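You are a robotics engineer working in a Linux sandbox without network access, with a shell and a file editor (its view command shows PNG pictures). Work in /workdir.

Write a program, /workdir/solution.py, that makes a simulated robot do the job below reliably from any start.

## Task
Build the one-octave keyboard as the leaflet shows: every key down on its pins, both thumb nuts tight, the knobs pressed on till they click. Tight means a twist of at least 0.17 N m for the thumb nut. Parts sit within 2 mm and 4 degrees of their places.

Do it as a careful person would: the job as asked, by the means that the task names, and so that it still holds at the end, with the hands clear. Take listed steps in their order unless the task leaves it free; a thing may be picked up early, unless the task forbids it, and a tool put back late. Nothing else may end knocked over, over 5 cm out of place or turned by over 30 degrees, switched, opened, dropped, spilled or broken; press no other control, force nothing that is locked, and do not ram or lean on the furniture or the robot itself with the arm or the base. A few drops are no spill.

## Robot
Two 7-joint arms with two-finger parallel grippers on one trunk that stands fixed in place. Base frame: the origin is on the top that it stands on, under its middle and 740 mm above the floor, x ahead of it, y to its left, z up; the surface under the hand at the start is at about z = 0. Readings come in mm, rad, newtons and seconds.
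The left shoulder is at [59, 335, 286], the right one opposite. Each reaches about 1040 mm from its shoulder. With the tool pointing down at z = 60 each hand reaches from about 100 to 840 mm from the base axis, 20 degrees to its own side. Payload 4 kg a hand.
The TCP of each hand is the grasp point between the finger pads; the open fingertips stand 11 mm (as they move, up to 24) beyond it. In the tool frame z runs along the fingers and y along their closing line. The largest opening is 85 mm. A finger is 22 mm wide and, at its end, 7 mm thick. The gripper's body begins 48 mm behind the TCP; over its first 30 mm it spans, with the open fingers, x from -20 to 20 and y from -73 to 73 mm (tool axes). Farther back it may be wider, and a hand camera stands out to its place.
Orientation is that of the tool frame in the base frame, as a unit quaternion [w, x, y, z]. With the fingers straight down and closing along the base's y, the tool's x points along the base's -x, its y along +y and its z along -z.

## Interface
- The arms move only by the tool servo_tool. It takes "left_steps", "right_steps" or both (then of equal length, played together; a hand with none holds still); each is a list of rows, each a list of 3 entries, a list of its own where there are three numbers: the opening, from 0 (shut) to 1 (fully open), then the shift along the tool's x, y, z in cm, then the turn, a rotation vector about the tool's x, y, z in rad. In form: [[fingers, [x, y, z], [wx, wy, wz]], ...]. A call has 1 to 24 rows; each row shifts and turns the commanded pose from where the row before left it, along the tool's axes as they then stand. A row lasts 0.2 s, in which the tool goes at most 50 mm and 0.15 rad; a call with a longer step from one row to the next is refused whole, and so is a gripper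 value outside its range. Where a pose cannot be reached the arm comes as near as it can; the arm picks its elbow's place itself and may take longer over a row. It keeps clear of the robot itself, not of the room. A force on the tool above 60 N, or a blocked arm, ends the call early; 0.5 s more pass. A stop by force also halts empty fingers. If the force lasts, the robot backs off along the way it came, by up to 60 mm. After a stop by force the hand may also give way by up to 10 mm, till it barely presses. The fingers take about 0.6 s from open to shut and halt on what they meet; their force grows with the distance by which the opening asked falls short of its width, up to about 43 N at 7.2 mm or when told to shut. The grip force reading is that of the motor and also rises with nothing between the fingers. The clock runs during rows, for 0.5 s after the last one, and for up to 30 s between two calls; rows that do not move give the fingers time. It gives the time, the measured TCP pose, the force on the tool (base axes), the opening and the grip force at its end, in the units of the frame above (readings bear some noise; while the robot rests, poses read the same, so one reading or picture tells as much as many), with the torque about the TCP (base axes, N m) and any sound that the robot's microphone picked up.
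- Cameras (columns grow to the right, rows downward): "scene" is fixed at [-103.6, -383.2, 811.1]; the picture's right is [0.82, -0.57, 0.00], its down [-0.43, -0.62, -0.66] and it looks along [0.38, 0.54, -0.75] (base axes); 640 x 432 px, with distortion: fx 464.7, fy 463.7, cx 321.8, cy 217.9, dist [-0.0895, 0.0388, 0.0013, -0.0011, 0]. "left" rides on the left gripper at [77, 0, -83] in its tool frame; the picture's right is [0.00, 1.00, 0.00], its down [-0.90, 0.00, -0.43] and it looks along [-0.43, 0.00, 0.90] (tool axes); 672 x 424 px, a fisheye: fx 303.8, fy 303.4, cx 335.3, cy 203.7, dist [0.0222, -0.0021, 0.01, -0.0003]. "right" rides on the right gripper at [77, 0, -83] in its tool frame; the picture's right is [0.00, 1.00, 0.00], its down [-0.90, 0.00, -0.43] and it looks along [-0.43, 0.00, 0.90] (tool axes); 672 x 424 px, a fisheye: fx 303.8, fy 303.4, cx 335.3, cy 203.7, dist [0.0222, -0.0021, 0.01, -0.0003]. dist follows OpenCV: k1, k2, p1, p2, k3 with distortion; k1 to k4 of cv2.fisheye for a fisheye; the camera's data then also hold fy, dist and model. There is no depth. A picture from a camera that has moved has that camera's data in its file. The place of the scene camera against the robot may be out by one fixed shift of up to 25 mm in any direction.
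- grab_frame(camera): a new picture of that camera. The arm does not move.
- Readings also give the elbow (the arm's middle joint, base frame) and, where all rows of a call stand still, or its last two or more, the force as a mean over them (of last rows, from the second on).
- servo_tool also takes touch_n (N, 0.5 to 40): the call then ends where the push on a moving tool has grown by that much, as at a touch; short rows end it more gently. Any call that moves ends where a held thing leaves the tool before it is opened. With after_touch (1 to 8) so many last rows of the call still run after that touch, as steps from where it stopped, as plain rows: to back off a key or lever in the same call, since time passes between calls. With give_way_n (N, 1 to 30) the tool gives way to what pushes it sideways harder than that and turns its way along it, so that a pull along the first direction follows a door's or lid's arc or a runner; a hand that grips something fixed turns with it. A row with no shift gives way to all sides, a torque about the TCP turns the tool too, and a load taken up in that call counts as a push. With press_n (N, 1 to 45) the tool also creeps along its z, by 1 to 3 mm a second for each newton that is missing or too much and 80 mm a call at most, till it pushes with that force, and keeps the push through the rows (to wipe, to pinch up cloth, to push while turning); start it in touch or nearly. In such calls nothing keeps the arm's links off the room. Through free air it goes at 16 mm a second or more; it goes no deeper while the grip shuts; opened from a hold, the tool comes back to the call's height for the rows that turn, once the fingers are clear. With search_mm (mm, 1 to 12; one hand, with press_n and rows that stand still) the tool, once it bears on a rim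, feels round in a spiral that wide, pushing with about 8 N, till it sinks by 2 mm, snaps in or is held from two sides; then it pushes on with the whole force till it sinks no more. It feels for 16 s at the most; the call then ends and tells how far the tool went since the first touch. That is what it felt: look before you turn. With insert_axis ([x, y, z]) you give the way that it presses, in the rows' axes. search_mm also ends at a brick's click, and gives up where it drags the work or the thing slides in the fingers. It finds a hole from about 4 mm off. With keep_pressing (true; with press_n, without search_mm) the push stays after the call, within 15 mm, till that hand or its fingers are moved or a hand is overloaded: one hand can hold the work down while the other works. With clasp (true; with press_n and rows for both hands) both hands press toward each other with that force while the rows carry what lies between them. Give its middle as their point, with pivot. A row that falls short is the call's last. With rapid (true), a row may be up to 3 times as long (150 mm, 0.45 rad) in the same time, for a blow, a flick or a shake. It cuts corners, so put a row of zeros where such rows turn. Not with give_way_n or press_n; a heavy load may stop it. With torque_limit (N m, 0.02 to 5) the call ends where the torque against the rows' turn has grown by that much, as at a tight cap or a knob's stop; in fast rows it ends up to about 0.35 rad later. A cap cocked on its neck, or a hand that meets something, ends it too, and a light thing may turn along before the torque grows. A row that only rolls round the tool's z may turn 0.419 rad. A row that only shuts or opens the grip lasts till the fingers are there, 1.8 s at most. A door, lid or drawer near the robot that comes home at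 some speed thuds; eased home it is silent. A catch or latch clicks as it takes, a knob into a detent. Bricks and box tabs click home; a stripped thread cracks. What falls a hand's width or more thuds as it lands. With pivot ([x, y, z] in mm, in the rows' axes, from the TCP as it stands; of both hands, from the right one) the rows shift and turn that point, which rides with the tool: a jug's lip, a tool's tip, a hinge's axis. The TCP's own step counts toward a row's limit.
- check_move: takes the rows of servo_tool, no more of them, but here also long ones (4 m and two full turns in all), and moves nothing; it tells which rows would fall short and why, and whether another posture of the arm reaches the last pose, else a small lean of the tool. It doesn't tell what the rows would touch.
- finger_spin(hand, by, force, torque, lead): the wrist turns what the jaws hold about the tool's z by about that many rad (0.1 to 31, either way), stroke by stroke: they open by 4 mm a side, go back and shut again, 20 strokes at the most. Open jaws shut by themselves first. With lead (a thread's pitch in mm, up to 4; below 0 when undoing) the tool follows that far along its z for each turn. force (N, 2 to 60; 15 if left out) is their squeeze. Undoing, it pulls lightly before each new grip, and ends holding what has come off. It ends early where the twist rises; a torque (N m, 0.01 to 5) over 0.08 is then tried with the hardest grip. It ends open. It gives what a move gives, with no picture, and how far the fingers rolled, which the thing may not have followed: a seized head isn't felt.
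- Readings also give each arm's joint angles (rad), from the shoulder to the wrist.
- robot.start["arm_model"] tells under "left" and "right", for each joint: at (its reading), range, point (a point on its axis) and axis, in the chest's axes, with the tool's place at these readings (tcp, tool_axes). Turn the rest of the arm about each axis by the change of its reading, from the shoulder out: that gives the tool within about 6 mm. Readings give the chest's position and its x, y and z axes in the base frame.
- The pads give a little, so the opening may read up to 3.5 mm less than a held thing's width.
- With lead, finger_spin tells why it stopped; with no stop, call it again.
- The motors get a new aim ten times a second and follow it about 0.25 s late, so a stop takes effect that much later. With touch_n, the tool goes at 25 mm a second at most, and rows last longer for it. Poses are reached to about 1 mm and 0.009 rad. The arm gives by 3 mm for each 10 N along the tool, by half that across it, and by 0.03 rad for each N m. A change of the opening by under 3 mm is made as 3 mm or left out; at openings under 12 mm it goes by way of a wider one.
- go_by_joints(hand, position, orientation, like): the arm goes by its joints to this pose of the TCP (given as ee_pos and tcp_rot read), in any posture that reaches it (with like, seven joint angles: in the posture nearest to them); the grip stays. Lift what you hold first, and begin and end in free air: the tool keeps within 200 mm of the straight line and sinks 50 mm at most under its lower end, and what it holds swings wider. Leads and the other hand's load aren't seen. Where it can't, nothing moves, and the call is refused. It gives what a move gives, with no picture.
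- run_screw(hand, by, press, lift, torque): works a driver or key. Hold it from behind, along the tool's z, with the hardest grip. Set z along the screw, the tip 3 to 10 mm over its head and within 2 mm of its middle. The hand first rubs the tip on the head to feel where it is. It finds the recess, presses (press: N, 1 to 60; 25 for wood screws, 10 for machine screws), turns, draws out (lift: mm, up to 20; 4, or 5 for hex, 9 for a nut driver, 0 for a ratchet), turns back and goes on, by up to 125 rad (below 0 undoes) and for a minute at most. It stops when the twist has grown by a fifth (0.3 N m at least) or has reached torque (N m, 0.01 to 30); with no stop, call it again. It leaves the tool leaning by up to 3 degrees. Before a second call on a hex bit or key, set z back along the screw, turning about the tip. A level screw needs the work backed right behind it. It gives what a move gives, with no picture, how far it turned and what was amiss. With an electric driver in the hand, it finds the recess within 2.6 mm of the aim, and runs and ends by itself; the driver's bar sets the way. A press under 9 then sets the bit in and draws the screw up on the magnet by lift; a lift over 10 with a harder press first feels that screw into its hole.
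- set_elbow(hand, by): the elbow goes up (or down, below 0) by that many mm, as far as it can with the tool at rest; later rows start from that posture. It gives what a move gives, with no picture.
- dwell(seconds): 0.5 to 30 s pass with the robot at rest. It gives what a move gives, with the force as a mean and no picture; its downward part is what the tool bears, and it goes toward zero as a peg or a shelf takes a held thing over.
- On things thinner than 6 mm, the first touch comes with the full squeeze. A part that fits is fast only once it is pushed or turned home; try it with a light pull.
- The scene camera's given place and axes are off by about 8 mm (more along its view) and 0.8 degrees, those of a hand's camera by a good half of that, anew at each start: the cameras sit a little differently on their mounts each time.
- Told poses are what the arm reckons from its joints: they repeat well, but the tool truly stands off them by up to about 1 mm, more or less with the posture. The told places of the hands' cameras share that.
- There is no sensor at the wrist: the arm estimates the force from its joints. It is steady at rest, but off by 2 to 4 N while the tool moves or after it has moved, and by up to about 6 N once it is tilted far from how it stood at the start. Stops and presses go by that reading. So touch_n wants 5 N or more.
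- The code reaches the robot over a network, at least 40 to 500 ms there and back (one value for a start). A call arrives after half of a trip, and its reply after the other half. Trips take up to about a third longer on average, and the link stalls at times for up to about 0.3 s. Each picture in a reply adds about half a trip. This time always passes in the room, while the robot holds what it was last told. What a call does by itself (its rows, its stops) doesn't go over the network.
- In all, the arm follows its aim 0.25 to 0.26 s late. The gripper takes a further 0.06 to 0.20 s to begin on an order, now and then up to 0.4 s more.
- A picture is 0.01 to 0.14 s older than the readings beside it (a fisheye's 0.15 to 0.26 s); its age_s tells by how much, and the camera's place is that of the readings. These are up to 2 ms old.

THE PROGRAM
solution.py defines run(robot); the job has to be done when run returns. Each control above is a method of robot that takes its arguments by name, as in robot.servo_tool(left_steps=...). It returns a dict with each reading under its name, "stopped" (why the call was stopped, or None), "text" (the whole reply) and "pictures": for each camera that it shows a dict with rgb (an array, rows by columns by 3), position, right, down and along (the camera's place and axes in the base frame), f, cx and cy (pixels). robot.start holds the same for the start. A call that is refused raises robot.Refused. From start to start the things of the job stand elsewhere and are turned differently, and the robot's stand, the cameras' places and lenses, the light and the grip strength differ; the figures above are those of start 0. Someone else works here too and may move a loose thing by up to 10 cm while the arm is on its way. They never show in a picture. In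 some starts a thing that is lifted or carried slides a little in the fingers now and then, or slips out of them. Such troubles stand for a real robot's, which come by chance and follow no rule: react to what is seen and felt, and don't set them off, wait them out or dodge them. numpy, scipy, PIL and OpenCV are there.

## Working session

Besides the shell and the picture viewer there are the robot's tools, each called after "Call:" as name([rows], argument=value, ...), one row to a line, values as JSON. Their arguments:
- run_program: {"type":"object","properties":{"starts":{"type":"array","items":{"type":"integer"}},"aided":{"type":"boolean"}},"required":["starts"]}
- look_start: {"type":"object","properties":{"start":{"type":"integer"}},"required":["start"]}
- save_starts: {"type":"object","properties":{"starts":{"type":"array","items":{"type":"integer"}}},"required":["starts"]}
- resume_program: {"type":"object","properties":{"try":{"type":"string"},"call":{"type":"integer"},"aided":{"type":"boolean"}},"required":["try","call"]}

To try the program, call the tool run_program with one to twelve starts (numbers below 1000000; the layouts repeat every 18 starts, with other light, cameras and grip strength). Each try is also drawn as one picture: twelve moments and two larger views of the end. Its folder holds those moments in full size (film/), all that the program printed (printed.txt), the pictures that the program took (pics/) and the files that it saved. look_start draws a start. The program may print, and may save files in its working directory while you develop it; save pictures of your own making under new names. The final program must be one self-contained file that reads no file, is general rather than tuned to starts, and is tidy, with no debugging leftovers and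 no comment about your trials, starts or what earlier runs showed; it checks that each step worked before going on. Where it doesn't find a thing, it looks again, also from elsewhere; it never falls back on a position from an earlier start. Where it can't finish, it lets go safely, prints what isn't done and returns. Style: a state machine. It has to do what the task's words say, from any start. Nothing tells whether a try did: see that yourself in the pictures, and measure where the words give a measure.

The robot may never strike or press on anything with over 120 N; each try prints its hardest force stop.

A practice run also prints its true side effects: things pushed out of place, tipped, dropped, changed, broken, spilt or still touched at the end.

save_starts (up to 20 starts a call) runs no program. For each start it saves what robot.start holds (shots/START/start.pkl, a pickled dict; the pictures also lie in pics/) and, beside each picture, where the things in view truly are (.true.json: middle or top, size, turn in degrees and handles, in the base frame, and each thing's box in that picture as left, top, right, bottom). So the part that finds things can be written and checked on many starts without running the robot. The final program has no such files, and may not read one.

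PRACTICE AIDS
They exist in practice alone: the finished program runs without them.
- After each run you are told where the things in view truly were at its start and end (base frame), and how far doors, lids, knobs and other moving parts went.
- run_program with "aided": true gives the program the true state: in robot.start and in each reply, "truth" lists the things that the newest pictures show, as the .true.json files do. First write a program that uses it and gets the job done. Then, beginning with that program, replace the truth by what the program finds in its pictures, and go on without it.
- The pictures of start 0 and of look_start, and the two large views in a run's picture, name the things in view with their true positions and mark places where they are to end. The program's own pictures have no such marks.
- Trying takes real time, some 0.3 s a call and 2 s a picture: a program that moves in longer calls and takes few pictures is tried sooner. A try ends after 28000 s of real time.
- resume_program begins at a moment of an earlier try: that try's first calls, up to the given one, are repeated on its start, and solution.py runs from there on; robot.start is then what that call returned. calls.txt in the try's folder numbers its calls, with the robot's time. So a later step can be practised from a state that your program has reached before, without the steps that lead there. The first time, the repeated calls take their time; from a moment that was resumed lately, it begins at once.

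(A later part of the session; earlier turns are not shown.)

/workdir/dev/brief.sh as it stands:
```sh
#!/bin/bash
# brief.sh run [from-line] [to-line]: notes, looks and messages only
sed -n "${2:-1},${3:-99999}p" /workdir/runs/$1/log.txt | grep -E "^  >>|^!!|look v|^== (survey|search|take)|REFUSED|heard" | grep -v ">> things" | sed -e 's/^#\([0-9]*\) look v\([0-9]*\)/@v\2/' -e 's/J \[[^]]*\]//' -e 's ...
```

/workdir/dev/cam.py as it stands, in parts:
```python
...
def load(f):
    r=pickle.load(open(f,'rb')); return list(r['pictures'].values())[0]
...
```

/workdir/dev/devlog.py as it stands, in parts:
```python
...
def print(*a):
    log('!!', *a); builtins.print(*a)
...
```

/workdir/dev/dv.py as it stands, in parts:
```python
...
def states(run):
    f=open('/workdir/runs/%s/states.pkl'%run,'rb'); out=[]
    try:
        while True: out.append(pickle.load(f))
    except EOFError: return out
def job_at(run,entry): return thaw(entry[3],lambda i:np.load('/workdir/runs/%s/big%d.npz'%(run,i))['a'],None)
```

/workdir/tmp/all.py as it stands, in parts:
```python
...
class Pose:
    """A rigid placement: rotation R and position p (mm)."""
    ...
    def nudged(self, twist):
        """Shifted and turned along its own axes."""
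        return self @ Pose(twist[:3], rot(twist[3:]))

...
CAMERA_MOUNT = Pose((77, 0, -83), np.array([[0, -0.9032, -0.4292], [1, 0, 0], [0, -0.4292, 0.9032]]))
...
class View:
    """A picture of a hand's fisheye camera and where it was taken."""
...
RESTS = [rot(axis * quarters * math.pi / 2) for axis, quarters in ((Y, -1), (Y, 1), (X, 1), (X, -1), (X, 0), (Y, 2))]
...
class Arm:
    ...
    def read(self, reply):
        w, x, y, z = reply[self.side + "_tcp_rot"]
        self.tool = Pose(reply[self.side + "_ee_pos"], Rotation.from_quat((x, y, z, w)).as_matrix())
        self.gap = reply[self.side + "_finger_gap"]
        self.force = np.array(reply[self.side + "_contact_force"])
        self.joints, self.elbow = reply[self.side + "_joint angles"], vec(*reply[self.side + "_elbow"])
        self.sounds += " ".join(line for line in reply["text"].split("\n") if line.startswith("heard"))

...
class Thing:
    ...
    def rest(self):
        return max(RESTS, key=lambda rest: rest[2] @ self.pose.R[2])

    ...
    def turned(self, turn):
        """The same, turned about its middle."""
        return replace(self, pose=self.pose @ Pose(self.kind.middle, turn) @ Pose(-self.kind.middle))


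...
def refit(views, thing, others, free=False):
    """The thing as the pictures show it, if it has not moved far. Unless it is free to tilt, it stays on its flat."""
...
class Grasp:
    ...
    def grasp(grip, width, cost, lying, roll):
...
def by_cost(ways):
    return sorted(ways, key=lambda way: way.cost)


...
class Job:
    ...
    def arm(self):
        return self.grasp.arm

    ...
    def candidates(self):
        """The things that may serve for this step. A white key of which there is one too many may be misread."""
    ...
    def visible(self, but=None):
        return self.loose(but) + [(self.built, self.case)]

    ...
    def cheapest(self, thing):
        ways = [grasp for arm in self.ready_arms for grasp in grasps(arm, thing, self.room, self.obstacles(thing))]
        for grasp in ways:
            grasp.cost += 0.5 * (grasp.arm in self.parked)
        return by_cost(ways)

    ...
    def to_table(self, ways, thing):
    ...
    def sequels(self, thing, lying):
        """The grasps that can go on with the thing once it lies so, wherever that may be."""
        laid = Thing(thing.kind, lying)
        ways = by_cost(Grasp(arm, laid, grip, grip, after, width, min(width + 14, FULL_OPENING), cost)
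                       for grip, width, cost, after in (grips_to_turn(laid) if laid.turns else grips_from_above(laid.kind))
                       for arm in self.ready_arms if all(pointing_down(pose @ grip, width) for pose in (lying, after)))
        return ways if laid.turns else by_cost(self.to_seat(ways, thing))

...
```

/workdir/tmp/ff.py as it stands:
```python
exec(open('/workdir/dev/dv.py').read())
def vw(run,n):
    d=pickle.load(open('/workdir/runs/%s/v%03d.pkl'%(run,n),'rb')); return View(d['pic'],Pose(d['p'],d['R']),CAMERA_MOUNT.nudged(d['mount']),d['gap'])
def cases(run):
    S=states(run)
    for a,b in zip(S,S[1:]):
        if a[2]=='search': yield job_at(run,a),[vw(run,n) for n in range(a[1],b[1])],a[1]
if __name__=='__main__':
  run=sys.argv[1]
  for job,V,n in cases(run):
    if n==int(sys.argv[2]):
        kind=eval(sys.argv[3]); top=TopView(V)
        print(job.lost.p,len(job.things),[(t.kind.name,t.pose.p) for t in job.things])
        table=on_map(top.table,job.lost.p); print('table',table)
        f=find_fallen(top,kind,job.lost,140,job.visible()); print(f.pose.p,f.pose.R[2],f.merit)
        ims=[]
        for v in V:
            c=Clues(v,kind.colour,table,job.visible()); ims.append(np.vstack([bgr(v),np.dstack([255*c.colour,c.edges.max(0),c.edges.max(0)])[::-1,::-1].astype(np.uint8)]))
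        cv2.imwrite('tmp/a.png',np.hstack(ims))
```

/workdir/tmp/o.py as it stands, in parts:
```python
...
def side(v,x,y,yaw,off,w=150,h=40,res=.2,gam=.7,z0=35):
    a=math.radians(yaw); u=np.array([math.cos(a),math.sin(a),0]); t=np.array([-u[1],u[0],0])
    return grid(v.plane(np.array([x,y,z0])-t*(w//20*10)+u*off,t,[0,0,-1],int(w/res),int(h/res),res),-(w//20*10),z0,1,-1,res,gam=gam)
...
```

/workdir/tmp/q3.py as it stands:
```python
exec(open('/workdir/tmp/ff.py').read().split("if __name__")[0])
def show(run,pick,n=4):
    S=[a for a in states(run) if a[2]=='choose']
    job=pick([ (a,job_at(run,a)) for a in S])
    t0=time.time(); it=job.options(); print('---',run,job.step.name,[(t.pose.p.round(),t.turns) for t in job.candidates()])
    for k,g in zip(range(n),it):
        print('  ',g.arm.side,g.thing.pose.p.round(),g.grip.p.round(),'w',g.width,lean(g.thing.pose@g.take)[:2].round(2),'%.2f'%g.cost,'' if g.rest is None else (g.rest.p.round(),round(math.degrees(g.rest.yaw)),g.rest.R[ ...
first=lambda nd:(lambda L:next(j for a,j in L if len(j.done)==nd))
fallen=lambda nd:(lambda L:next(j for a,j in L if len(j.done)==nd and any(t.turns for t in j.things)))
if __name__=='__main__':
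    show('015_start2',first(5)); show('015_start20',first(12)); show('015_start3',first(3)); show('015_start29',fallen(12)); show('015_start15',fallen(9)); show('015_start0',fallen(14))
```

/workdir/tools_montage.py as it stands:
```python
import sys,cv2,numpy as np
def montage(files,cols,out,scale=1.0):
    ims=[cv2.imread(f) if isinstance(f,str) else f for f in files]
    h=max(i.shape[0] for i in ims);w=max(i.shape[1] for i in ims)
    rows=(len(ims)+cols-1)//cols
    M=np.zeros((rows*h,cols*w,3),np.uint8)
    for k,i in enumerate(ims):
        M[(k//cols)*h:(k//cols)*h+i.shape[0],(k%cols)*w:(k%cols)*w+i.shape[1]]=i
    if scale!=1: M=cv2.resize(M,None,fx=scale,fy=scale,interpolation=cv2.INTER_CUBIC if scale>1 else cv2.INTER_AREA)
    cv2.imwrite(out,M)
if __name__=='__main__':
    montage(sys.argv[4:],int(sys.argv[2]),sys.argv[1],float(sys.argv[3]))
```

```bash
cd /workdir && cat tmp/c1.py | head -20; python tmp/c1.py 018_start20 462,-411,20 v114 v117 v118 v121 v122 v123 && cp tmp/a.png tmp/a1.png; python tmp/c1.py 018_start13 302,-127,30 v120 v121 v122; grep -B8 -A8 -m1 "panel: the fingers did not" runs/018_start20/log.txt | cut -c1-170 | grep "^#"; echo;  grep -A22 "look v121" runs/018_start20/log.txt | cut -c1-200 | grep "^#\|^!"
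```

```text
exec(open('/workdir/dev/dv.py').read())
run=sys.argv[1]; P=vec(*map(float,sys.argv[2].split(','))); ims=[]
for n in sys.argv[3:]:
    f='/workdir/runs/%s/v%03d.pkl'%(run,int(n)); d=pickle.load(open(f,'rb')); v=View(d['pic'],Pose(d['p'],d['R']),CAMERA_MOUNT.nudged(d['mount']),d['gap'])
    im=draw(v,[],3,(P,600,500),.55); cv2.putText(im,n,(5,18),0,.6,(0,255,255),2); ims.append(im)
while len(ims)%3: ims.append(0*ims[0])
cv2.imwrite('tmp/a.png',np.vstack([np.hstack(ims[i:i+3]) for i in range(0,len(ims),3)]))
#856 r 2 rows {'touch_n': 9} t=1310.7 [457.3, -392.5, 66.8] F [0.0, -1.7, -0.1] gap 72.2/0 J [ 0.2  0.7  0.6  2.  -0.7  0.8  2.5] 
#857 r 2 rows {'touch_n': 9} t=1312.2 [457.5, -390.4, 49.5] F [-0.3, -1.5, 0.6] gap 72.5/0 J [ 0.2  0.7  0.6  2.  -0.7  0.7  2.6] 
#858 r 2 rows {'touch_n': 9} t=1313.2 [458.1, -390.4, 48.7] F [-0.2, -0.6, 5.5] gap 72.9/1 J [ 0.2  0.7  0.6  2.  -0.7  0.7  2.6] 
#859 r 2 rows {'touch_n': 9} t=1314.2 [456.5, -390.7, 47.2] F [-0.7, -1.0, 8.0] gap 73.6/3 J [ 0.2  0.7  0.6  2.  -0.7  0.7  2.6] 
#860 r 2 rows {'touch_n': 9} t=1315.2 [456.9, -390.9, 46.9] F [-2.8, -2.0, 10.2] gap 74.4/4 J [ 0.2  0.7  0.6  2.  -0.7  0.7  2.6] 
#861 r 1 rows  t=1316.6 [460.6, -390.6, 47.4] F [3.0, -1.4, 8.5] gap 0.0/19 J [ 0.2  0.7  0.6  2.  -0.7  0.7  2.6] 
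#862 r 1 rows  t=1318.5 [461.1, -390.7, 47.0] F [2.6, -1.5, 0.7] gap 72.9/0 J [ 0.2  0.7  0.6  2.  -0.7  0.7  2.6] 
#863 r 3 rows  t=1319.7 [457.3, -395.5, 97.5] F [-0.8, -2.9, -0.1] gap 72.2/0 J [ 0.2  0.6  0.7  2.  -0.6  0.8  2.5] 
#865 r 7 rows  t=1321.9 [457.3, -395.2, 159.8] F [-0.5, -3.2, 0.3] gap 72.2/0 J [ 0.3  0.5  0.8  1.9 -0.5  1.   2.4] 
#867 r 4 rows  t=1323.4 [410.3, -410.4, 148.0] F [0.6, -2.0, -0.5] gap 85.1/0 J [ 0.3  0.4  0.8  2.  -0.4  0.8  2.6] 
#868 look v118
#870 r 14 rows  t=1327.1 [396.7, -404.4, 116.2] F [0.2, -2.1, -0.2] gap 85.1/0 J [ 0.6  0.6  1.2  2.1 -0.7  0.9  1.4] 
#871 look v119
#873 r 14 rows  t=1330.8 [403.4, -391.6, 147.5] F [0.1, -2.5, -0.2] gap 85.1/0 J [ 0.8  0.8  1.6  2.1 -0.9  1.2 -0. ] 
#874 look v120

#879 look v121
#880 r 2 rows {'touch_n': 9} t=1350.2 [469.3, -387.3, 57.8] F [-1.4, -2.6, -0.5] gap 65.9/0 J [ 2.4 -0.8  2.2  2.   0.9  0.8  1. ] 
#881 r 2 rows {'touch_n': 9} t=1351.6 [471.0, -388.2, 42.3] F [1.2, -1.2, 3.0] gap 65.9/0 J [ 2.4 -0.8  2.3  2.   0.9  0.8  1. ] 
#882 r 2 rows {'touch_n': 9} t=1352.6 [470.0, -387.8, 41.1] F [0.9, -2.6, 8.6] gap 67.3/2 J [ 2.4 -0.8  2.3  2.   0.9  0.8  1. ] 
#883 r 2 rows {'touch_n': 9} t=1353.6 [469.1, -386.8, 35.3] F [1.7, -2.6, 1.2] gap 66.2/0 J [ 2.4 -0.8  2.3  2.   1.   0.8  0.9] 
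#884 r 2 rows {'touch_n': 9} t=1354.6 [469.9, -387.2, 38.7] F [1.1, -2.4, 1.8] gap 65.9/0 J [ 2.4 -0.8  2.3  2.   0.9  0.8  1. ] 
#885 r 1 rows  t=1356.3 [469.0, -387.7, 38.4] F [0.1, -3.2, -0.1] gap 58.1/28 J [ 2.4 -0.8  2.3  2.   0.9  0.8  1. ] 
#887 r 24 rows  t=1358.3 [466.5, -384.1, 111.1] F [-1.2, -2.3, -0.8] gap 0.0/23 J [ 2.3 -0.7  2.1  1.9  0.8  0.9  1.1] ['stopped in row 5 (right hand): the held thing left the tool; the commanded pose
#888 r 3 rows  t=1359.5 [466.2, -384.2, 166.2] F [0.2, -1.8, 1.0] gap 0.0/24 J [ 2.2 -0.7  2.   1.9  0.7  1.1  1.1] 
!! panel: it slipped from the fingers
#890 r 3 rows  t=1360.9 [466.2, -384.0, 166.0] F [0.3, -1.8, 0.8] gap 0.0/23 J [ 2.2 -0.7  2.   1.9  0.7  1.1  1.1] 
#892 r 7 rows  t=1363.0 [417.6, -406.2, 147.1] F [-1.0, -2.1, 0.3] gap 85.1/0 J [ 2.1 -0.7  1.9  2.   0.8  1.   1.4] 
#893 look v122
#895 r 14 rows  t=1366.7 [404.7, -401.1, 117.4] F [-0.2, -2.5, -0.1] gap 85.1/0 J [ 2.3 -0.5  2.4  2.1  0.5  0.7  0.1] 
#896 look v123
#898 r 14 rows  t=1370.4 [410.4, -387.4, 147.2] F [-1.0, -1.6, -0.9] gap 85.1/0 J [ 2.5 -0.4  2.6  2.1  0.3  0.8 -1.3] 
#899 look v124Traceback (most recent call last):
  File "/workdir/tmp/c1.py", line 4, in <module>
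    f='/workdir/runs/%s/v%03d.pkl'%(run,int(n)); d=pickle.load(open(f,'rb')); v=View(d['pic'],Pose(d['p'],d['R']),CAMERA_MOUNT.nudged(d['mount']),d['gap'])
                                        ~~~^^^
ValueError: invalid literal for int() with base 10: 'v114'
Traceback (most recent call last):
  File "/workdir/tmp/c1.py", line 4, in <module>
    f='/workdir/runs/%s/v%03d.pkl'%(run,int(n)); d=pickle.load(open(f,'rb')); v=View(d['pic'],Pose(d['p'],d['R']),CAMERA_MOUNT.nudged(d['mount']),d['gap'])
                                        ~~~^^^
ValueError: invalid literal for int() with base 10: 'v120'
```

View /workdir/tmp/a1.png

```text
The path /workdir/tmp/a1.png does not exist. Please provide a valid path.
```

View /workdir/tmp/a.png

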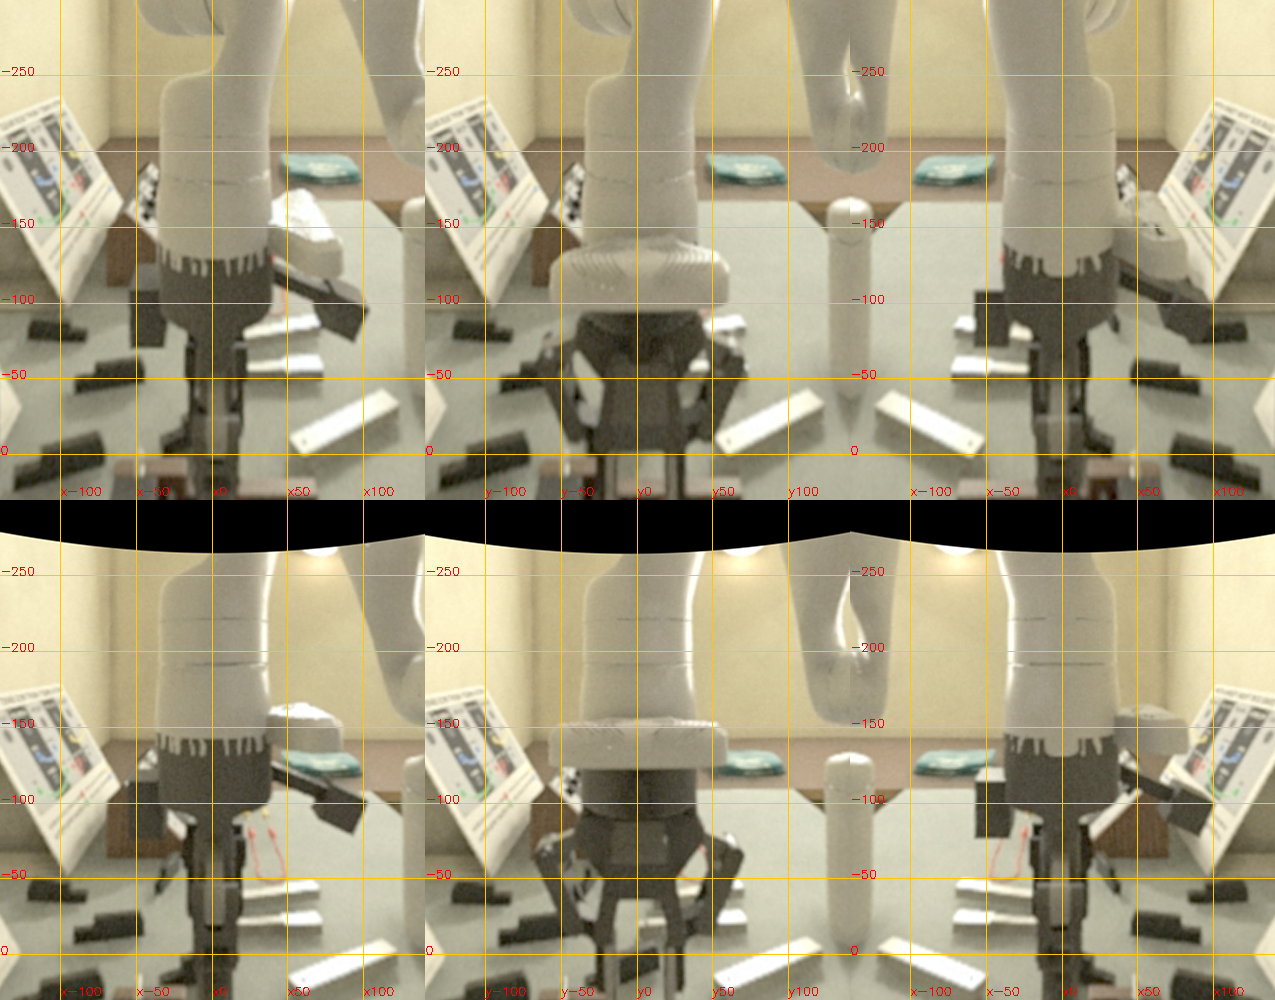

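```bash
cd /workdir && python tmp/c1.py 018_start20 462,-411,20 114 117 118 122 123 124 && python -c "
import cv2;cv2.imwrite('tmp/a1.png',cv2.resize(cv2.imread('tmp/a.png'),None,fx=.7,fy=.7,interpolation=cv2.INTER_AREA))"; python tmp/c1.py 018_start13 302,-127,30 120 121 122 && python -c "
import cv2;cv2.imwrite('tmp/a.png',cv2.resize(cv2.imread('tmp/a.png'),None,fx=.7,fy=.7,interpolation=cv2.INTER_AREA))"
```

```text
(no output)
```

View /workdir/tmp/a1.png

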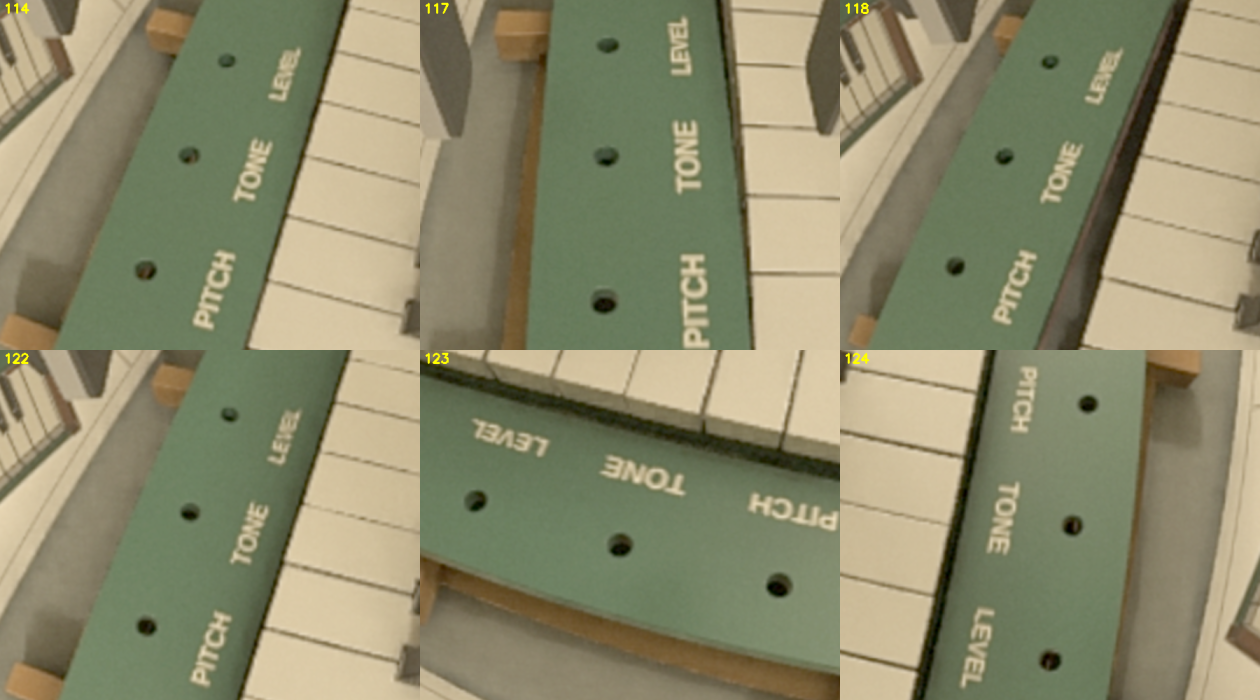

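View /workdir/tmp/a.png

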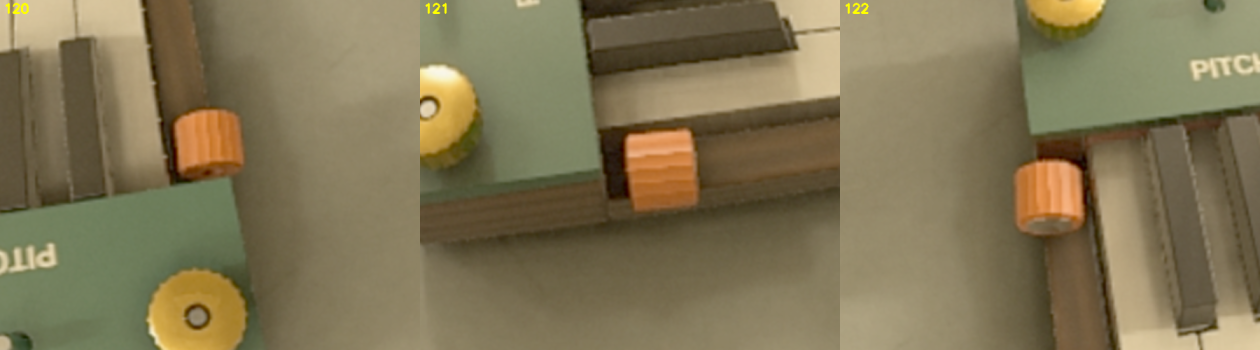

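```bash
cd /workdir && cat > tmp/q10.py <<'E'
exec(open("/workdir/tmp/q3.py").read().rsplit("if __name__",1)[0])
run='018_start9'
L=[(a,job_at(run,a)) for a in states(run) if a[2]=='choose' and a[0]>1000]
job=L[-3][1]; t=[t for t in job.candidates() if t.turns][0]
print(job.case.p,job.case.yaw,t.pose.p)
ways=job.cheapest(t); print([(w.arm.side[0],round(w.cost,1),w.lying.R[2].round(1).tolist()) for w in ways[:6]],len(ways))
up=[w for w in ways if w.lying.R[2,2]>.9]; print(len(up),[(w.arm.side[0],round(w.cost,1)) for w in up[:6]])
print([(w.arm.side[0],round(w.cost,1)) for w in job.sequels(t,up[0].lying)[:10]])
print([(w.arm.side[0],round(w.cost,1),w.rest.p.round()) for w in by_cost(job.to_table(up,t))[:4]])
E
python tmp/q10.py; seg(){ n=$(grep -n "$2" runs/$1/log.txt | head -1 | cut -d: -f1); W=${6:-200} dev/brief.sh $1 $((n-$3)) $((n+$4)) | head -$5; }; seg 018_start2 "C#: does not go" 62 70 34
```

```text
[275.692 -18.828   1.201] -0.17515342153229052 [319.99 161.99   9.9 ]
[('l', np.float64(2.9), [0.0, 0.0, 1.0]), ('l', np.float64(2.9), [0.0, 0.0, 1.0]), ('l', np.float64(2.9), [0.0, 0.0, 1.0]), ('l', np.float64(2.9), [0.0, 0.0, 1.0]), ('l', np.float64(3.1), [0.0, 0.0, 1.0]), ('l', np.float64(3.1), [0.0, 0.0, 1.0])] 68
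16 [('l', np.float64(2.9)), ('l', np.float64(2.9)), ('l', np.float64(2.9)), ('l', np.float64(2.9)), ('l', np.float64(3.1)), ('l', np.float64(3.1))]
[('r', np.float64(12.3)), ('r', np.float64(12.3)), ('l', np.float64(12.3)), ('l', np.float64(12.3)), ('l', np.float64(12.3)), ('l', np.float64(12.3)), ('r', np.float64(12.3)), ('r', np.float64(12.3)), ('r', np.float64(12.4)), ('l', np.float64(12.4))]
[('l', np.float64(15.4), array([300., 244.,   0.])), ('l', np.float64(15.4), array([300., 244.,   0.])), ('l', np.float64(15.4), array([300., 244.,   0.])), ('l', np.float64(15.4), array([300., 244.,   0.]))]
 >> chosen black key C# right <black key [ 451.2 -118.06 0.58] yaw -93.6 up [-0. -0. 1.] m0.59> grip [ 0. -4. 46.] lean [ 0. -0.25] open 24 rel 0 cost 1.79
@v045  >> seen <black key [ 450.54 -117.76 0.42] yaw -93.3 up [ 0. -0. 1.] m0.72> [-0.26 -0.68 -0.16 -0.05 -0.14 4.9 ]
@v046  >> held [ 0.21 -0.85 -0.23 2.69 0.56 0.18] 0.51 0.41
 >> case [ 0.02 0.92 -0.04 0.09 0.42 -1.11] 0.79 1146
 >> inserted 15.56 [-0.07 -0.41 0.02 6.73 -4.31 -2.32] [-0.6 0. 3.2]
@v047  >> held [ 0.33 3.15 -2.92 -47.36 0.79 0.59] 0.65 0.53
 >> case [ 0.09 0.27 -0.12 0.29 -0.13 0.29] 0.78 1169
 >> inserted 17.50 [ 0.78 0.07 -0.24 0.05 -0.57 0.26] [ 0.8 -0.2 3. ]
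@v048  >> held [ 0.1 -0.55 0.1 8.36 0.62 -0.4 ] 0.63 0.46
 >> case [-0.02 -0.05 0.21 -0.06 -0.34 0.38] 0.78 1221
 >> inserted 15.91 [ 0.24 -0.36 -0.06 2.61 -3.92 1.53] [-0.3 0.7 1.8]
@v049  >> held [ 0.1 -0.85 -0.18 1.69 0.6 -0.79] 0.60 0.47
 >> case [-0.05 0. -0.17 0.06 0.36 -0.28] 0.80 1169
 >> inserted 15.80 [-0.22 -0.51 0.05 2.03 2.84 -6.41] [0. 0.9 2.4]
!! black key C#: does not go on its pins
!! black key C#: set down, to be gripped anew
== search (8 done)
@v050 @v051 @v052  >> case [ 0.33 0.08 -0.11 0.27 -1.12 -1.03] 0.78 3712
 >> searched <black key [ 207.72 -408.96 48.06] yaw 93.5 up [0.05 0. 1. ] m0.25> 0 True
 >> chosen black key C# right <black key [ 207.72 -408.96 48.06] yaw 93.5 up [0.05 0. 1. ] m0.25> grip [ 0. -4. 46.] lean [-0.05 -0.25] open 24 rel 0 cost 1.24
!! black key C#: the fingers did not get it
== search (8 done)
@v053 @v054 @v055  >> case [-0.17 0.51 0.23 0.24 0.96 1.88] 0.78 4116
 >> searched <black key [ 170.1 -427.43 43.98] yaw 3.4 up [0.89 0. 0.45] m0.21> 1 True
== survey (8 done)
@v056 @v057 @v058 @v059 @v060 @v061 @v062 @v063 @v064 @v065 == take_stock (8 done)
```

```bash
cd /workdir && seg(){ n=$(grep -n "$2" runs/$1/log.txt | head -1 | cut -d: -f1); W=${6:-200} dev/brief.sh $1 $((n-$3)) $((n+$4)) | head -$5; }; seg 018_start12 "A#: something is in" 14 75 16; grep -B5 -m1 "A#: something is in" runs/018_start12/log.txt | cut -c1-250; echo; seg 018_start5 "nut: something is in" 25 75 14; python tmp/c1.py 018_start12 131,188,14 $(n=$(grep -n "A#: something is in" runs/018_start12/log.txt | head -1 | cut -d: -f1); head -$n runs/018_start12/log.txt | grep -o "look v[0-9]*" | tail -1 | tr -dc 0-9)
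```

```text
@v083  >> checked [ 0.63 -0.28 0.31 0.2 3.2 1.26] 0.37
 >> chosen black key A# right <black key [357.43 150.82 0.4 ] yaw -88.5 up [ 0. -0. 1.] m0.59> grip [ 0. 8. 46.] lean [-0.36 -0.25] open 22 rel 4 cost 9.61
@v084  >> seen <black key [356.67 151.84 0.64] yaw -88.5 up [ 0. -0. 1.] m0.57> [-1.04 -0.73 0.25 0.19 -0.45 0.59]
!! black key A#: something is in the way of the fingers
 >> chosen black key A# right <black key [356.67 151.84 0.64] yaw -88.5 up [ 0. -0. 1.] m1.00> grip [ 0. 8. 46.] lean [0.36 0.25] open 22 rel 4 cost 16.57
@v085  >> seen <black key [357.15 151.53 0.59] yaw -88.6 up [ 0. -0. 1.] m0.56> [ 0.32 0.48 -0.05 0.01 0.26 -2.74]
!! black key A#: something is in the way of the fingers
 >> drag [-11.48 27.72 0. ] [357.12 153.34 54.66] yaw 91.4 up [-0.25 0. -0.97]
!! black key A#: drawn into the open
== search (12 done)
@v086 @v087 @v088  >> searched <black key [356.71 151.23 -0.25] yaw -88.3 up [-0. -0. 1.] m0.67> 0 False
 >> chosen black key A# right <black key [356.71 151.23 -0.25] yaw -88.3 up [-0. -0. 1.] m0.67> grip [ 0. 8. 46.] lean [ 0. -0.25] open 18 rel 4 cost 12.01
@v089  >> seen <black key [356.64 151.87 0.1 ] yaw -88.1 up [ 0. -0. 1.] m0.53> [-0.65 -0.05 0.36 0.2 -0.28 2.42]
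!! black key A#: something is in the way of the fingers
 >> chosen black key A# right <black key [356.64 151.87 0.1 ] yaw -88.1 up [ 0. -0. 1.] m1.00> grip [ 0. 8. 46.] lean [-0.36 -0.25] open 22 rel 4 cost 17.61
@v090  >> seen <black key [355.77 152.63 0.58] yaw -88.5 up [ 0. -0. 1.] m0.57> [-0.78 -0.84 0.47 0.21 -0.24 -6.06]
  >> seen <black key [356.67 151.84   0.64] yaw -88.5 up [ 0. -0.  1.] m0.57> [-1.04 -0.73  0.25  0.19 -0.45  0.59]
== grip (12 done) real 1861 cpu 170
#699 r 2 rows {'touch_n': 9} t=1122.5 [359.1, 165.8, 63.6] F [-1.5, 1.3, 3.2] gap 22.8/0 J [ 0.9  1.3 -1.   1.   1.2  1.7  1.5] 
#700 r 2 rows {'touch_n': 9} t=1123.9 [360.1, 165.1, 59.0] F [-2.7, 1.6, 4.0] gap 22.8/1 J [ 0.9  1.3 -1.   1.   1.2  1.7  1.5] ["stopped in row 2 (right hand): the force on the tool changed by as much as was asked; the commanded pose now lies on the
#701 r 3 rows  t=1125.2 [345.7, 183.3, 108.8] F [-1.3, 1.6, 0.0] gap 22.8/0 J [ 0.9  1.2 -1.   0.9  1.2  1.8  1.5] 
!! black key A#: something is in the way of the fingers

!! right thumb nut: it slipped from the fingers
== search (15 done)
@v085 @v086 @v087  >> searched <thumb nut [ 477.53 -105.55 -0.07] yaw 167.3 up [ 0. -0. 1.] m0.64> 0 False
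 >> chosen right thumb nut right <thumb nut [ 477.53 -105.55 -0.07] yaw 167.3 up [ 0. -0. 1.] m0.64> grip [ 0. 0. 28.] lean [-0. 0.] open 38 rel 0 cost 12.05
@v088  >> seen <thumb nut [ 477.39 -105.16 0.11] yaw 167.3 up [ 0. -0. 1.] m0.60> [ 0.22 -0.35 0.18 -0.02 0. -0.16]
!! right thumb nut: something is in the way of the fingers
 >> chosen right thumb nut left <thumb nut [ 477.39 -105.16 0.11] yaw 167.3 up [ 0. -0. 1.] m1.00> grip [ 4. 2. 30.] lean [-0. 0.5] open 38 rel 0 cost 20.17 -> [ 350. -244. 0.] yaw 45.0 up [0. 0. 1.] 
@v089  >> seen <thumb nut [ 477.86 -104.91 0.19] yaw 167.3 up [ 0. -0. 1.] m0.75> [-0.39 -0.35 0.08 -0. -0.01 -0. ]
!! right thumb nut: something is in the way of the fingers
 >> drag [-70.71 -70.71 0. ] [ 479.61 -105.3 40.27] yaw -12.7 up [-0.25 0. -0.97]
!! right thumb nut: drawn into the open
== search (15 done)
@v090 @v091 @v092  >> searched <thumb nut [ 478.82 -104.7 0.08] yaw -92.9 up [-0.1 -0.03 0.99] m0.68> 0 True
 >> chosen right thumb nut left <thumb nut [ 478.82 -104.7 0.08] yaw -92.9 up [-0.1 -0.03 0.99] m0.68> grip [ 0. 0. 28.] lean [-0.1 -0.02] open 40 rel 0 cost 11.73
```

```bash
cd /workdir && raw(){ sed -e 's/; the commanded pose.*//' -e "s/{'touch_n': \([0-9]*\)}/T\1/" -e 's/stopped in row \([0-9]*\) (.* hand): the force on the tool changed.*/TOUCH r\1/' | tr -s ' ' | cut -c1-${1:-175}; }; grep -A9 -m1 ">> drag" runs/018_start12/log.txt | raw; grep -A7 -m1 ">> drag" runs/018_start5/log.txt | raw;  grep -A7 -m1 ">> drag" runs/018_start13/log.txt | raw; grep -A7 -m1 ">> drag" runs/018_start0/log.txt | raw; echo; sed -n 478,530p runs/018_start2/log.txt | grep -v ">> held\|>> case\|^==" | raw
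```

```text
 >> drag [-11.48 27.72 0. ] [357.12 153.34 54.66] yaw 91.4 up [-0.25 0. -0.97]
#715 l 24 rows t=1155.0 [329.2, 235.6, 144.8] F [0.0, 0.3, 0.2] gap 0.0/31 J [-0.2 0.4 -0.8 2.1 0.5 1. 0.1] 
#716 l 9 rows t=1158.2 [357.0, 154.0, 67.5] F [0.5, 0.9, -0.7] gap 0.0/31 J [ 0.2 0.7 -0.8 2. 0.8 1. 0.1] 
#717 l 13 rows T6 t=1160.9 [357.2, 152.8, 53.7] F [0.1, -0.1, -0.1] gap 0.0/33 J [ 0.2 0.8 -0.7 2. 0.8 0.9 0.1] ["TOUCH r10
#718 l 5 rows T18 t=1162.9 [345.6, 181.2, 54.2] F [0.5, 0.0, -0.2] gap 0.0/31 J [ 0.1 0.7 -0.7 2.1 0.9 0.9 0. ] 
#719 l 3 rows t=1164.2 [345.7, 181.1, 109.6] F [0.4, 0.7, -0.8] gap 0.0/31 J [ 0.1 0.6 -0.8 2.1 0.7 1. 0.2] 
!! black key A#: drawn into the open
== search (12 done) real 1906 cpu 172
#721 l 4 rows t=1165.8 [345.4, 180.6, 159.3] F [1.3, -0.2, -0.1] gap 0.0/31 J [ 0. 0.5 -0.9 2. 0.6 1.1 0.3] 
#723 l 11 rows t=1168.9 [355.3, 185.3, 147.4] F [-0.5, 0.6, 0.3] gap 84.8/0 J [-0.4 0.7 -1.3 2.1 0.8 1. 1.3] 
 >> drag [-70.71 -70.71 0. ] [ 479.61 -105.3 40.27] yaw -12.7 up [-0.25 0. -0.97]
#729 l 24 rows t=1218.2 [440.6, -109.8, 234.8] F [-1.2, 0.2, -0.6] gap 0.0/30 J [ 0.4 1.1 -1.5 1. 1.1 1.7 0.6] 
#730 l 19 rows t=1222.6 [480.0, -105.7, 52.3] F [-1.4, -0.7, 0.4] gap 0.0/29 J [ 0.3 1.4 -1.4 1.5 1.6 1.4 1.6] 
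#731 l 13 rows T6 t=1225.0 [479.8, -105.8, 40.3] F [-0.6, -0.4, 0.6] gap 0.0/30 J [ 0.3 1.4 -1.4 1.5 1.6 1.4 1.6] ["TOUCH r9
#732 l 14 rows T18 t=1229.8 [409.1, -176.4, 40.1] F [-1.0, -0.7, -0.8] gap 0.0/30 J [ 0.5 1.4 -1.4 1.4 1.6 1.5 1.5] 
#733 l 3 rows t=1231.0 [408.9, -176.4, 95.2] F [-0.2, -1.2, -0.3] gap 0.0/30 J [ 0.5 1.3 -1.4 1.4 1.5 1.5 1.5] 
!! right thumb nut: drawn into the open
== search (15 done) real 2121 cpu 141
 >> drag [70.71 70.71 0. ] [399.97 98.38 35.65] yaw 0.0 up [ 0. 0. -1.]
#524 r 24 rows t=863.0 [310.1, -205.0, 160.8] F [0.6, 0.3, 0.5] gap 0.0/24 J [ 0.2 0.2 -0.3 2.2 0.1 0.8 1.7] 
#525 r 14 rows t=866.5 [398.6, 99.4, 47.2] F [1.0, -0.9, 0.0] gap 0.0/24 J [ 0.6 0.9 -0.5 1.4 0.5 0.9 1.9] 
#526 r 12 rows T6 t=869.1 [399.9, 98.9, 35.2] F [1.1, -0.9, 0.9] gap 0.0/20 J [ 0.7 0.9 -0.5 1.5 0.5 0.9 1.9] ["TOUCH r9
#527 r 14 rows T18 t=874.1 [470.9, 169.0, 35.0] F [0.6, 0.1, 0.4] gap 0.0/24 J [ 0.7 1.1 -0.5 1. 0.5 1.1 2. ] 
#528 r 3 rows t=875.4 [470.4, 168.6, 90.0] F [0.6, -0.2, -0.4] gap 0.0/24 J [ 0.7 1. -0.5 0.9 0.4 1.2 2. ] 
!! black key F#: drawn into the open
== search (10 done) real 1451 cpu 135
 >> drag [ 21.21 -21.21 0. ] [366.59 -83.36 37.13] yaw 0.0 up [ 0. 0. -1.]
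#744 l 19 rows t=1171.4 [366.6, -83.1, 49.3] F [-0.2, -0.3, -0.9] gap 0.0/33 J [-1.7 -1. -2.1 1.6 -1. 1.1 -0.1] 
#745 l 13 rows T6 t=1174.2 [366.9, -83.6, 34.9] F [-0.5, 0.4, 1.0] gap 0.0/33 J [-1.7 -1. -2.1 1.6 -1. 1.1 -0.1] ["TOUCH r11
#746 l 5 rows T18 t=1176.2 [387.5, -104.5, 34.8] F [-0.5, 0.5, -0.7] gap 0.0/33 J [-1.7 -1.1 -2.1 1.5 -1. 1.1 -0.1] 
#747 l 3 rows t=1177.4 [388.1, -105.2, 89.6] F [-1.7, 0.1, -1.2] gap 0.0/33 J [-1.7 -1. -2.1 1.4 -0.9 1.2 -0.1] 
!! black key A#: drawn into the open
== search (12 done) real 1821 cpu 187
#749 l 4 rows t=1178.8 [388.1, -105.4, 160.6] F [-0.4, 0.6, -1.9] gap 0.0/33 J [-1.7 -0.9 -2. 1.3 -0.8 1.4 -0.2] 

#349 look v046
#350 r 2 rows T9 t=524.1 [214.7, -480.3, 87.6] F [0.3, 0.2, 2.2] gap 10.8/39 J [-0.8 0.4 -0.2 2.4 0.4 0.6 0.3] 
#351 r 2 rows T9 t=525.0 [214.0, -479.8, 87.4] F [-0.3, -1.5, 1.4] gap 10.8/39 J [-0.8 0.4 -0.2 2.4 0.4 0.6 0.3] 
#352 r 2 rows T9 t=526.0 [214.4, -480.0, 87.4] F [-0.1, -0.9, 1.6] gap 10.8/39 J [-0.8 0.4 -0.2 2.4 0.4 0.6 0.3] 
#353 r 2 rows T9 t=527.3 [214.3, -479.6, 79.1] F [-0.6, 0.0, 3.2] gap 10.8/39 J [-0.7 0.4 -0.2 2.4 0.4 0.6 0.3] ["TOUCH r2
 >> inserted 15.56 [-0.07 -0.41 0.02 6.73 -4.31 -2.32] [-0.6 0. 3.2]
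#354 r 3 rows t=528.4 [214.0, -479.6, 89.9] F [-0.4, -0.8, 0.7] gap 10.8/39 J [-0.8 0.4 -0.2 2.4 0.4 0.6 0.3] 
#355 look v047
#356 r 2 rows T9 t=529.9 [221.1, -480.4, 90.6] F [-2.0, 0.2, 0.7] gap 10.8/39 J [-0.7 0.4 -0.2 2.3 0.4 0.7 0.2] 
#357 r 2 rows T9 t=530.9 [220.3, -479.6, 89.1] F [-1.0, 0.4, 2.1] gap 10.8/39 J [-0.7 0.4 -0.2 2.3 0.4 0.7 0.2] 
#358 r 2 rows T9 t=532.1 [221.4, -479.7, 83.2] F [0.8, -0.2, 3.0] gap 10.8/39 J [-0.7 0.4 -0.2 2.3 0.4 0.7 0.2] ["TOUCH r2
 >> inserted 17.50 [ 0.78 0.07 -0.24 0.05 -0.57 0.26] [ 0.8 -0.2 3. ]
#359 r 3 rows t=533.2 [220.7, -479.4, 92.5] F [-0.4, 0.0, 0.9] gap 10.8/39 J [-0.7 0.4 -0.2 2.3 0.4 0.7 0.2] 
#360 look v048
#361 r 2 rows T9 t=534.8 [213.8, -480.3, 87.7] F [1.0, 0.1, -0.1] gap 10.8/39 J [-0.8 0.4 -0.2 2.4 0.4 0.6 0.3] 
#362 r 2 rows T9 t=535.8 [214.4, -479.3, 87.3] F [1.0, 0.6, 1.3] gap 10.8/39 J [-0.7 0.4 -0.2 2.4 0.4 0.6 0.3] 
#363 r 2 rows T9 t=536.7 [214.2, -480.1, 87.3] F [0.3, -0.5, 1.3] gap 10.8/39 J [-0.8 0.4 -0.2 2.4 0.4 0.6 0.3] 
#364 r 2 rows T9 t=538.0 [214.5, -479.5, 79.2] F [-0.3, 0.7, 1.8] gap 10.8/38 J [-0.7 0.4 -0.2 2.4 0.4 0.6 0.2] ["TOUCH r2
 >> inserted 15.91 [ 0.24 -0.36 -0.06 2.61 -3.92 1.53] [-0.3 0.7 1.8]
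#365 r 3 rows t=539.1 [214.2, -479.5, 90.2] F [-0.5, 1.3, -0.7] gap 10.4/39 J [-0.8 0.4 -0.2 2.4 0.4 0.6 0.3] 
#366 look v049
#367 r 2 rows T9 t=540.7 [214.3, -480.2, 87.1] F [-0.8, 0.5, 0.1] gap 10.4/39 J [-0.8 0.4 -0.2 2.4 0.4 0.6 0.3] 
#368 r 2 rows T9 t=542.0 [214.0, -479.4, 79.2] F [0.0, 0.9, 2.4] gap 10.4/39 J [-0.7 0.4 -0.2 2.4 0.4 0.6 0.3] ["TOUCH r2
 >> inserted 15.80 [-0.22 -0.51 0.05 2.03 2.84 -6.41] [0. 0.9 2.4]
#369 r 3 rows t=543.2 [214.1, -479.2, 90.0] F [-0.6, 0.1, -0.4] gap 10.4/39 J [-0.8 0.4 -0.2 2.4 0.4 0.6 0.3] 
!! black key C#: does not go on its pins
#371 r 24 rows t=549.1 [329.6, -190.0, 119.7] F [-0.1, 0.1, 0.2] gap 10.4/39 J [-0. 0.4 -0.9 2.3 0.9 0.7 1.1] 
#372 r 12 rows t=552.0 [380.4, -64.0, 66.4] F [-0.3, -0.3, -0.2] gap 10.4/39 J [ 0.2 0.7 -0.8 2.1 1.2 0.8 1.2] 
#373 r 3 rows T9 t=553.2 [380.6, -63.9, 61.4] F [-1.1, -0.3, -1.1] gap 10.4/39 J [ 0.3 0.7 -0.8 2.1 1.2 0.8 1.2] 
#374 r 2 rows T9 t=554.3 [381.5, -64.0, 51.5] F [-1.6, 1.5, -0.3] gap 10.4/39 J [ 0.3 0.8 -0.8 2.1 1.3 0.7 1.2] 
#375 r 6 rows T6 t=555.8 [381.6, -64.2, 49.2] F [0.1, 1.0, 0.0] gap 10.4/39 J [ 0.3 0.8 -0.8 2.1 1.3 0.7 1.1] ["TOUCH r4
#376 r 1 rows t=556.9 [381.6, -64.2, 49.1] F [0.1, 1.1, -0.3] gap 19.3/0 J [ 0.3 0.8 -0.8 2.1 1.3 0.7 1.1] 
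#377 r 3 rows t=558.1 [367.9, -64.3, 102.4] F [-1.1, 1.1, -0.4] gap 19.3/0 J [ 0.2 0.6 -0.9 2.1 1.1 0.8 1.3] 
!! black key C#: set down, to be gripped anew
#379 r 4 rows t=559.5 [367.3, -64.3, 160.0] F [-0.8, -0.1, -1.8] gap 19.3/0 J [ 0.1 0.5 -1. 2. 0.9 0.9 1.5] 
```

```bash
cd /workdir && grep -h ">> searched" runs/01[3578]_*/log.txt | sed -e 's/.*searched <\([a-z ]*\).* m\([0-9.-]*\)> \(.*\)/\2 \1 \3/' | sort -n | awk '{printf "%s; ",$0}' | cut -c1-900; cat > tmp/q11.py <<'E'
exec(open('/workdir/dev/dv.py').read())
def vw(run,n):
    d=pickle.load(open('/workdir/runs/%s/v%03d.pkl'%(run,n),'rb')); return View(d['pic'],Pose(d['p'],d['R']),CAMERA_MOUNT.nudged(d['mount']),d['gap'])
for run in sys.argv[1:]:
    out=[]
    for a in states(run):
        if a[2]!='approach': continue
        job=job_at(run,a); t=job.grasp.thing
        if not t.kind.round or t.propped: continue
        v=[vw(run,a[1])]; others=job.visible(t)
        m=[refit(v,refit(v,x,others),others).merit for x in (t,t.turned(RESTS[5]))]
        out.append('v%d%s%d %.2f/%.2f%s'%(a[1],t.kind.name[0],t.turns,*m,' <<<' if m[1]>m[0]-.03 else ''))
    print(run,'; '.join(out[:12]),flush=True)
E
echo; python tmp/q11.py 018_start29 018_start9 018_start5 018_start13 018_start0 018_start12 > tmp/o1 & python tmp/q11.py 018_start2 018_start15 017_start29 017_start22 017_start15 017_start3 017_start17; wait; cat tmp/o1; python tmp/c1.py 018_start29 340,135,8 95 96 97 && cp tmp/a.png tmp/a1.png;  python tmp/c1.py 018_start29 152,11,66 91 92 93; python -c "
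import cv2,numpy as np;cv2.imwrite('tmp/a.png',np.vstack([np.hstack([cv2.imread(f)[130:370,600*i+150:600*i+450] for i in range(3)]) for f in ('tmp/a.png','tmp/a1.png')]))"
```

```text
0.15 thumb nut  1 True; 0.17 black key  2 True; 0.17 white key 1.50 True; 0.21 black key  1 True; 0.25 black key  0 True; 0.25 white key 2 True; 0.27 thumb nut  2 False; 0.27 white key 2 True; 0.29 thumb nut  1 True; 0.32 thumb nut  2 True; 0.33 white key 1.50 True; 0.35 black key  0 True; 0.37 white key 2 True; 0.38 white key 0 True; 0.39 black key  1 False; 0.40 black key  1 False; 0.40 black key  1 True; 0.40 thumb nut  1 True; 0.40 white key 2 True; 0.42 thumb nut  1 False; 0.43 knob  1 False; 0.44 black key  1 False; 0.45 thumb nut  1 False; 0.46 black key  2 True; 0.46 knob  1 True; 0.46 white key 2 True; 0.47 white key 2 False; 0.47 white key 2 True; 0.48 black key  1 False; 0.48 black key  1 True; 0.48 knob  1 True; 0.48 white key 2 True; 0.50 black key  0 True; 0.50 black key  1 False; 0.50 black key  1 False; 0.50 black key  1 False; 0.50 white key 2 True; 0.50 white key 2 True

018_start2 v105t0 0.64/0.60; v119t0 0.67/0.38; v121t0 0.68/0.50; v124k0 0.65/0.62; v127k0 0.71/0.70 <<<; v130k0 0.74/0.69; v134k0 0.71/0.68
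018_start15 v60t0 0.71/0.42; v63t0 0.65/0.56; v67k0 0.71/0.69 <<<; v70k0 0.67/0.55; v73k0 0.76/0.71
017_start29 v116t0 0.69/0.46; v120t0 0.69/0.61; v123t0 0.73/0.57; v127t2 0.59/0.21; v232t1 0.33/0.39 <<<; v234t0 0.67/0.44; v237k0 0.77/0.74; v240k0 0.75/0.68; v243k0 0.81/0.76
017_start22 v79t0 0.61/0.34; v82t0 0.69/0.42; v87k0 0.74/0.68; v91k0 0.76/0.57; v94k0 0.75/0.71; v97k0 0.76/0.71
017_start15 v73t0 0.66/0.62; v77t0 0.67/0.45; v110t0 0.65/0.36; v113k0 0.68/0.65; v116k0 0.71/0.69 <<<; v122k0 0.73/0.70
017_start3 v63t0 0.65/0.47; v66t0 0.65/0.32; v69k0 0.79/0.77 <<<; v72k0 0.76/0.72; v76k0 0.72/0.66
017_start17 v61t0 0.70/0.48; v64t0 0.62/0.31; v67k0 0.72/0.71 <<<; v70k0 0.67/0.60; v73k0 0.76/0.69
018_start29 v90t0 0.66/0.44; v95t1 0.57/0.57 <<<; v97t0 0.34/0.53 <<<
018_start9 v81t0 0.65/0.45; v85t2 0.59/0.45; v87t0 0.56/0.39; v90t1 0.49/0.52 <<<; v94t1 0.59/0.61 <<<; v96t0 0.65/0.45; v99k0 0.74/0.68; v104k1 0.43/0.55 <<<; v106k1 0.34/0.47 <<<; v108k1 0.39/0.55 <<<; v110k1 0.43/0.56 <<<; v112k1 0.40/0.49 <<<
018_start5 v81t0 0.66/0.30; v84t0 0.68/0.29; v88t0 0.56/0.36; v89t0 0.75/0.49; v94t0 0.66/0.44; v97k0 0.73/0.66; v103k0 0.73/0.65; v107k0 0.76/0.72; v110k0 0.68/0.62; v115k1 0.38/0.50 <<<; v117k0 0.70/0.65
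018_start13 v106t0 0.69/0.35; v110t0 0.60/0.38; v115t0 0.69/0.38; v119k0 0.74/0.64
018_start0 v122t0 0.67/0.37; v126t0 0.63/0.30; v130t0 0.69/0.44; v133k0 0.70/0.68 <<<; v136k0 0.71/0.70 <<<; v137k0 0.75/0.66; v141k0 0.68/0.62; v144k0 0.69/0.67 <<<
018_start12 v110t0 0.63/0.42; v113t0 0.63/0.33; v118k0 0.72/0.68; v121k0 0.69/0.63; v124k0 0.67/0.64
```

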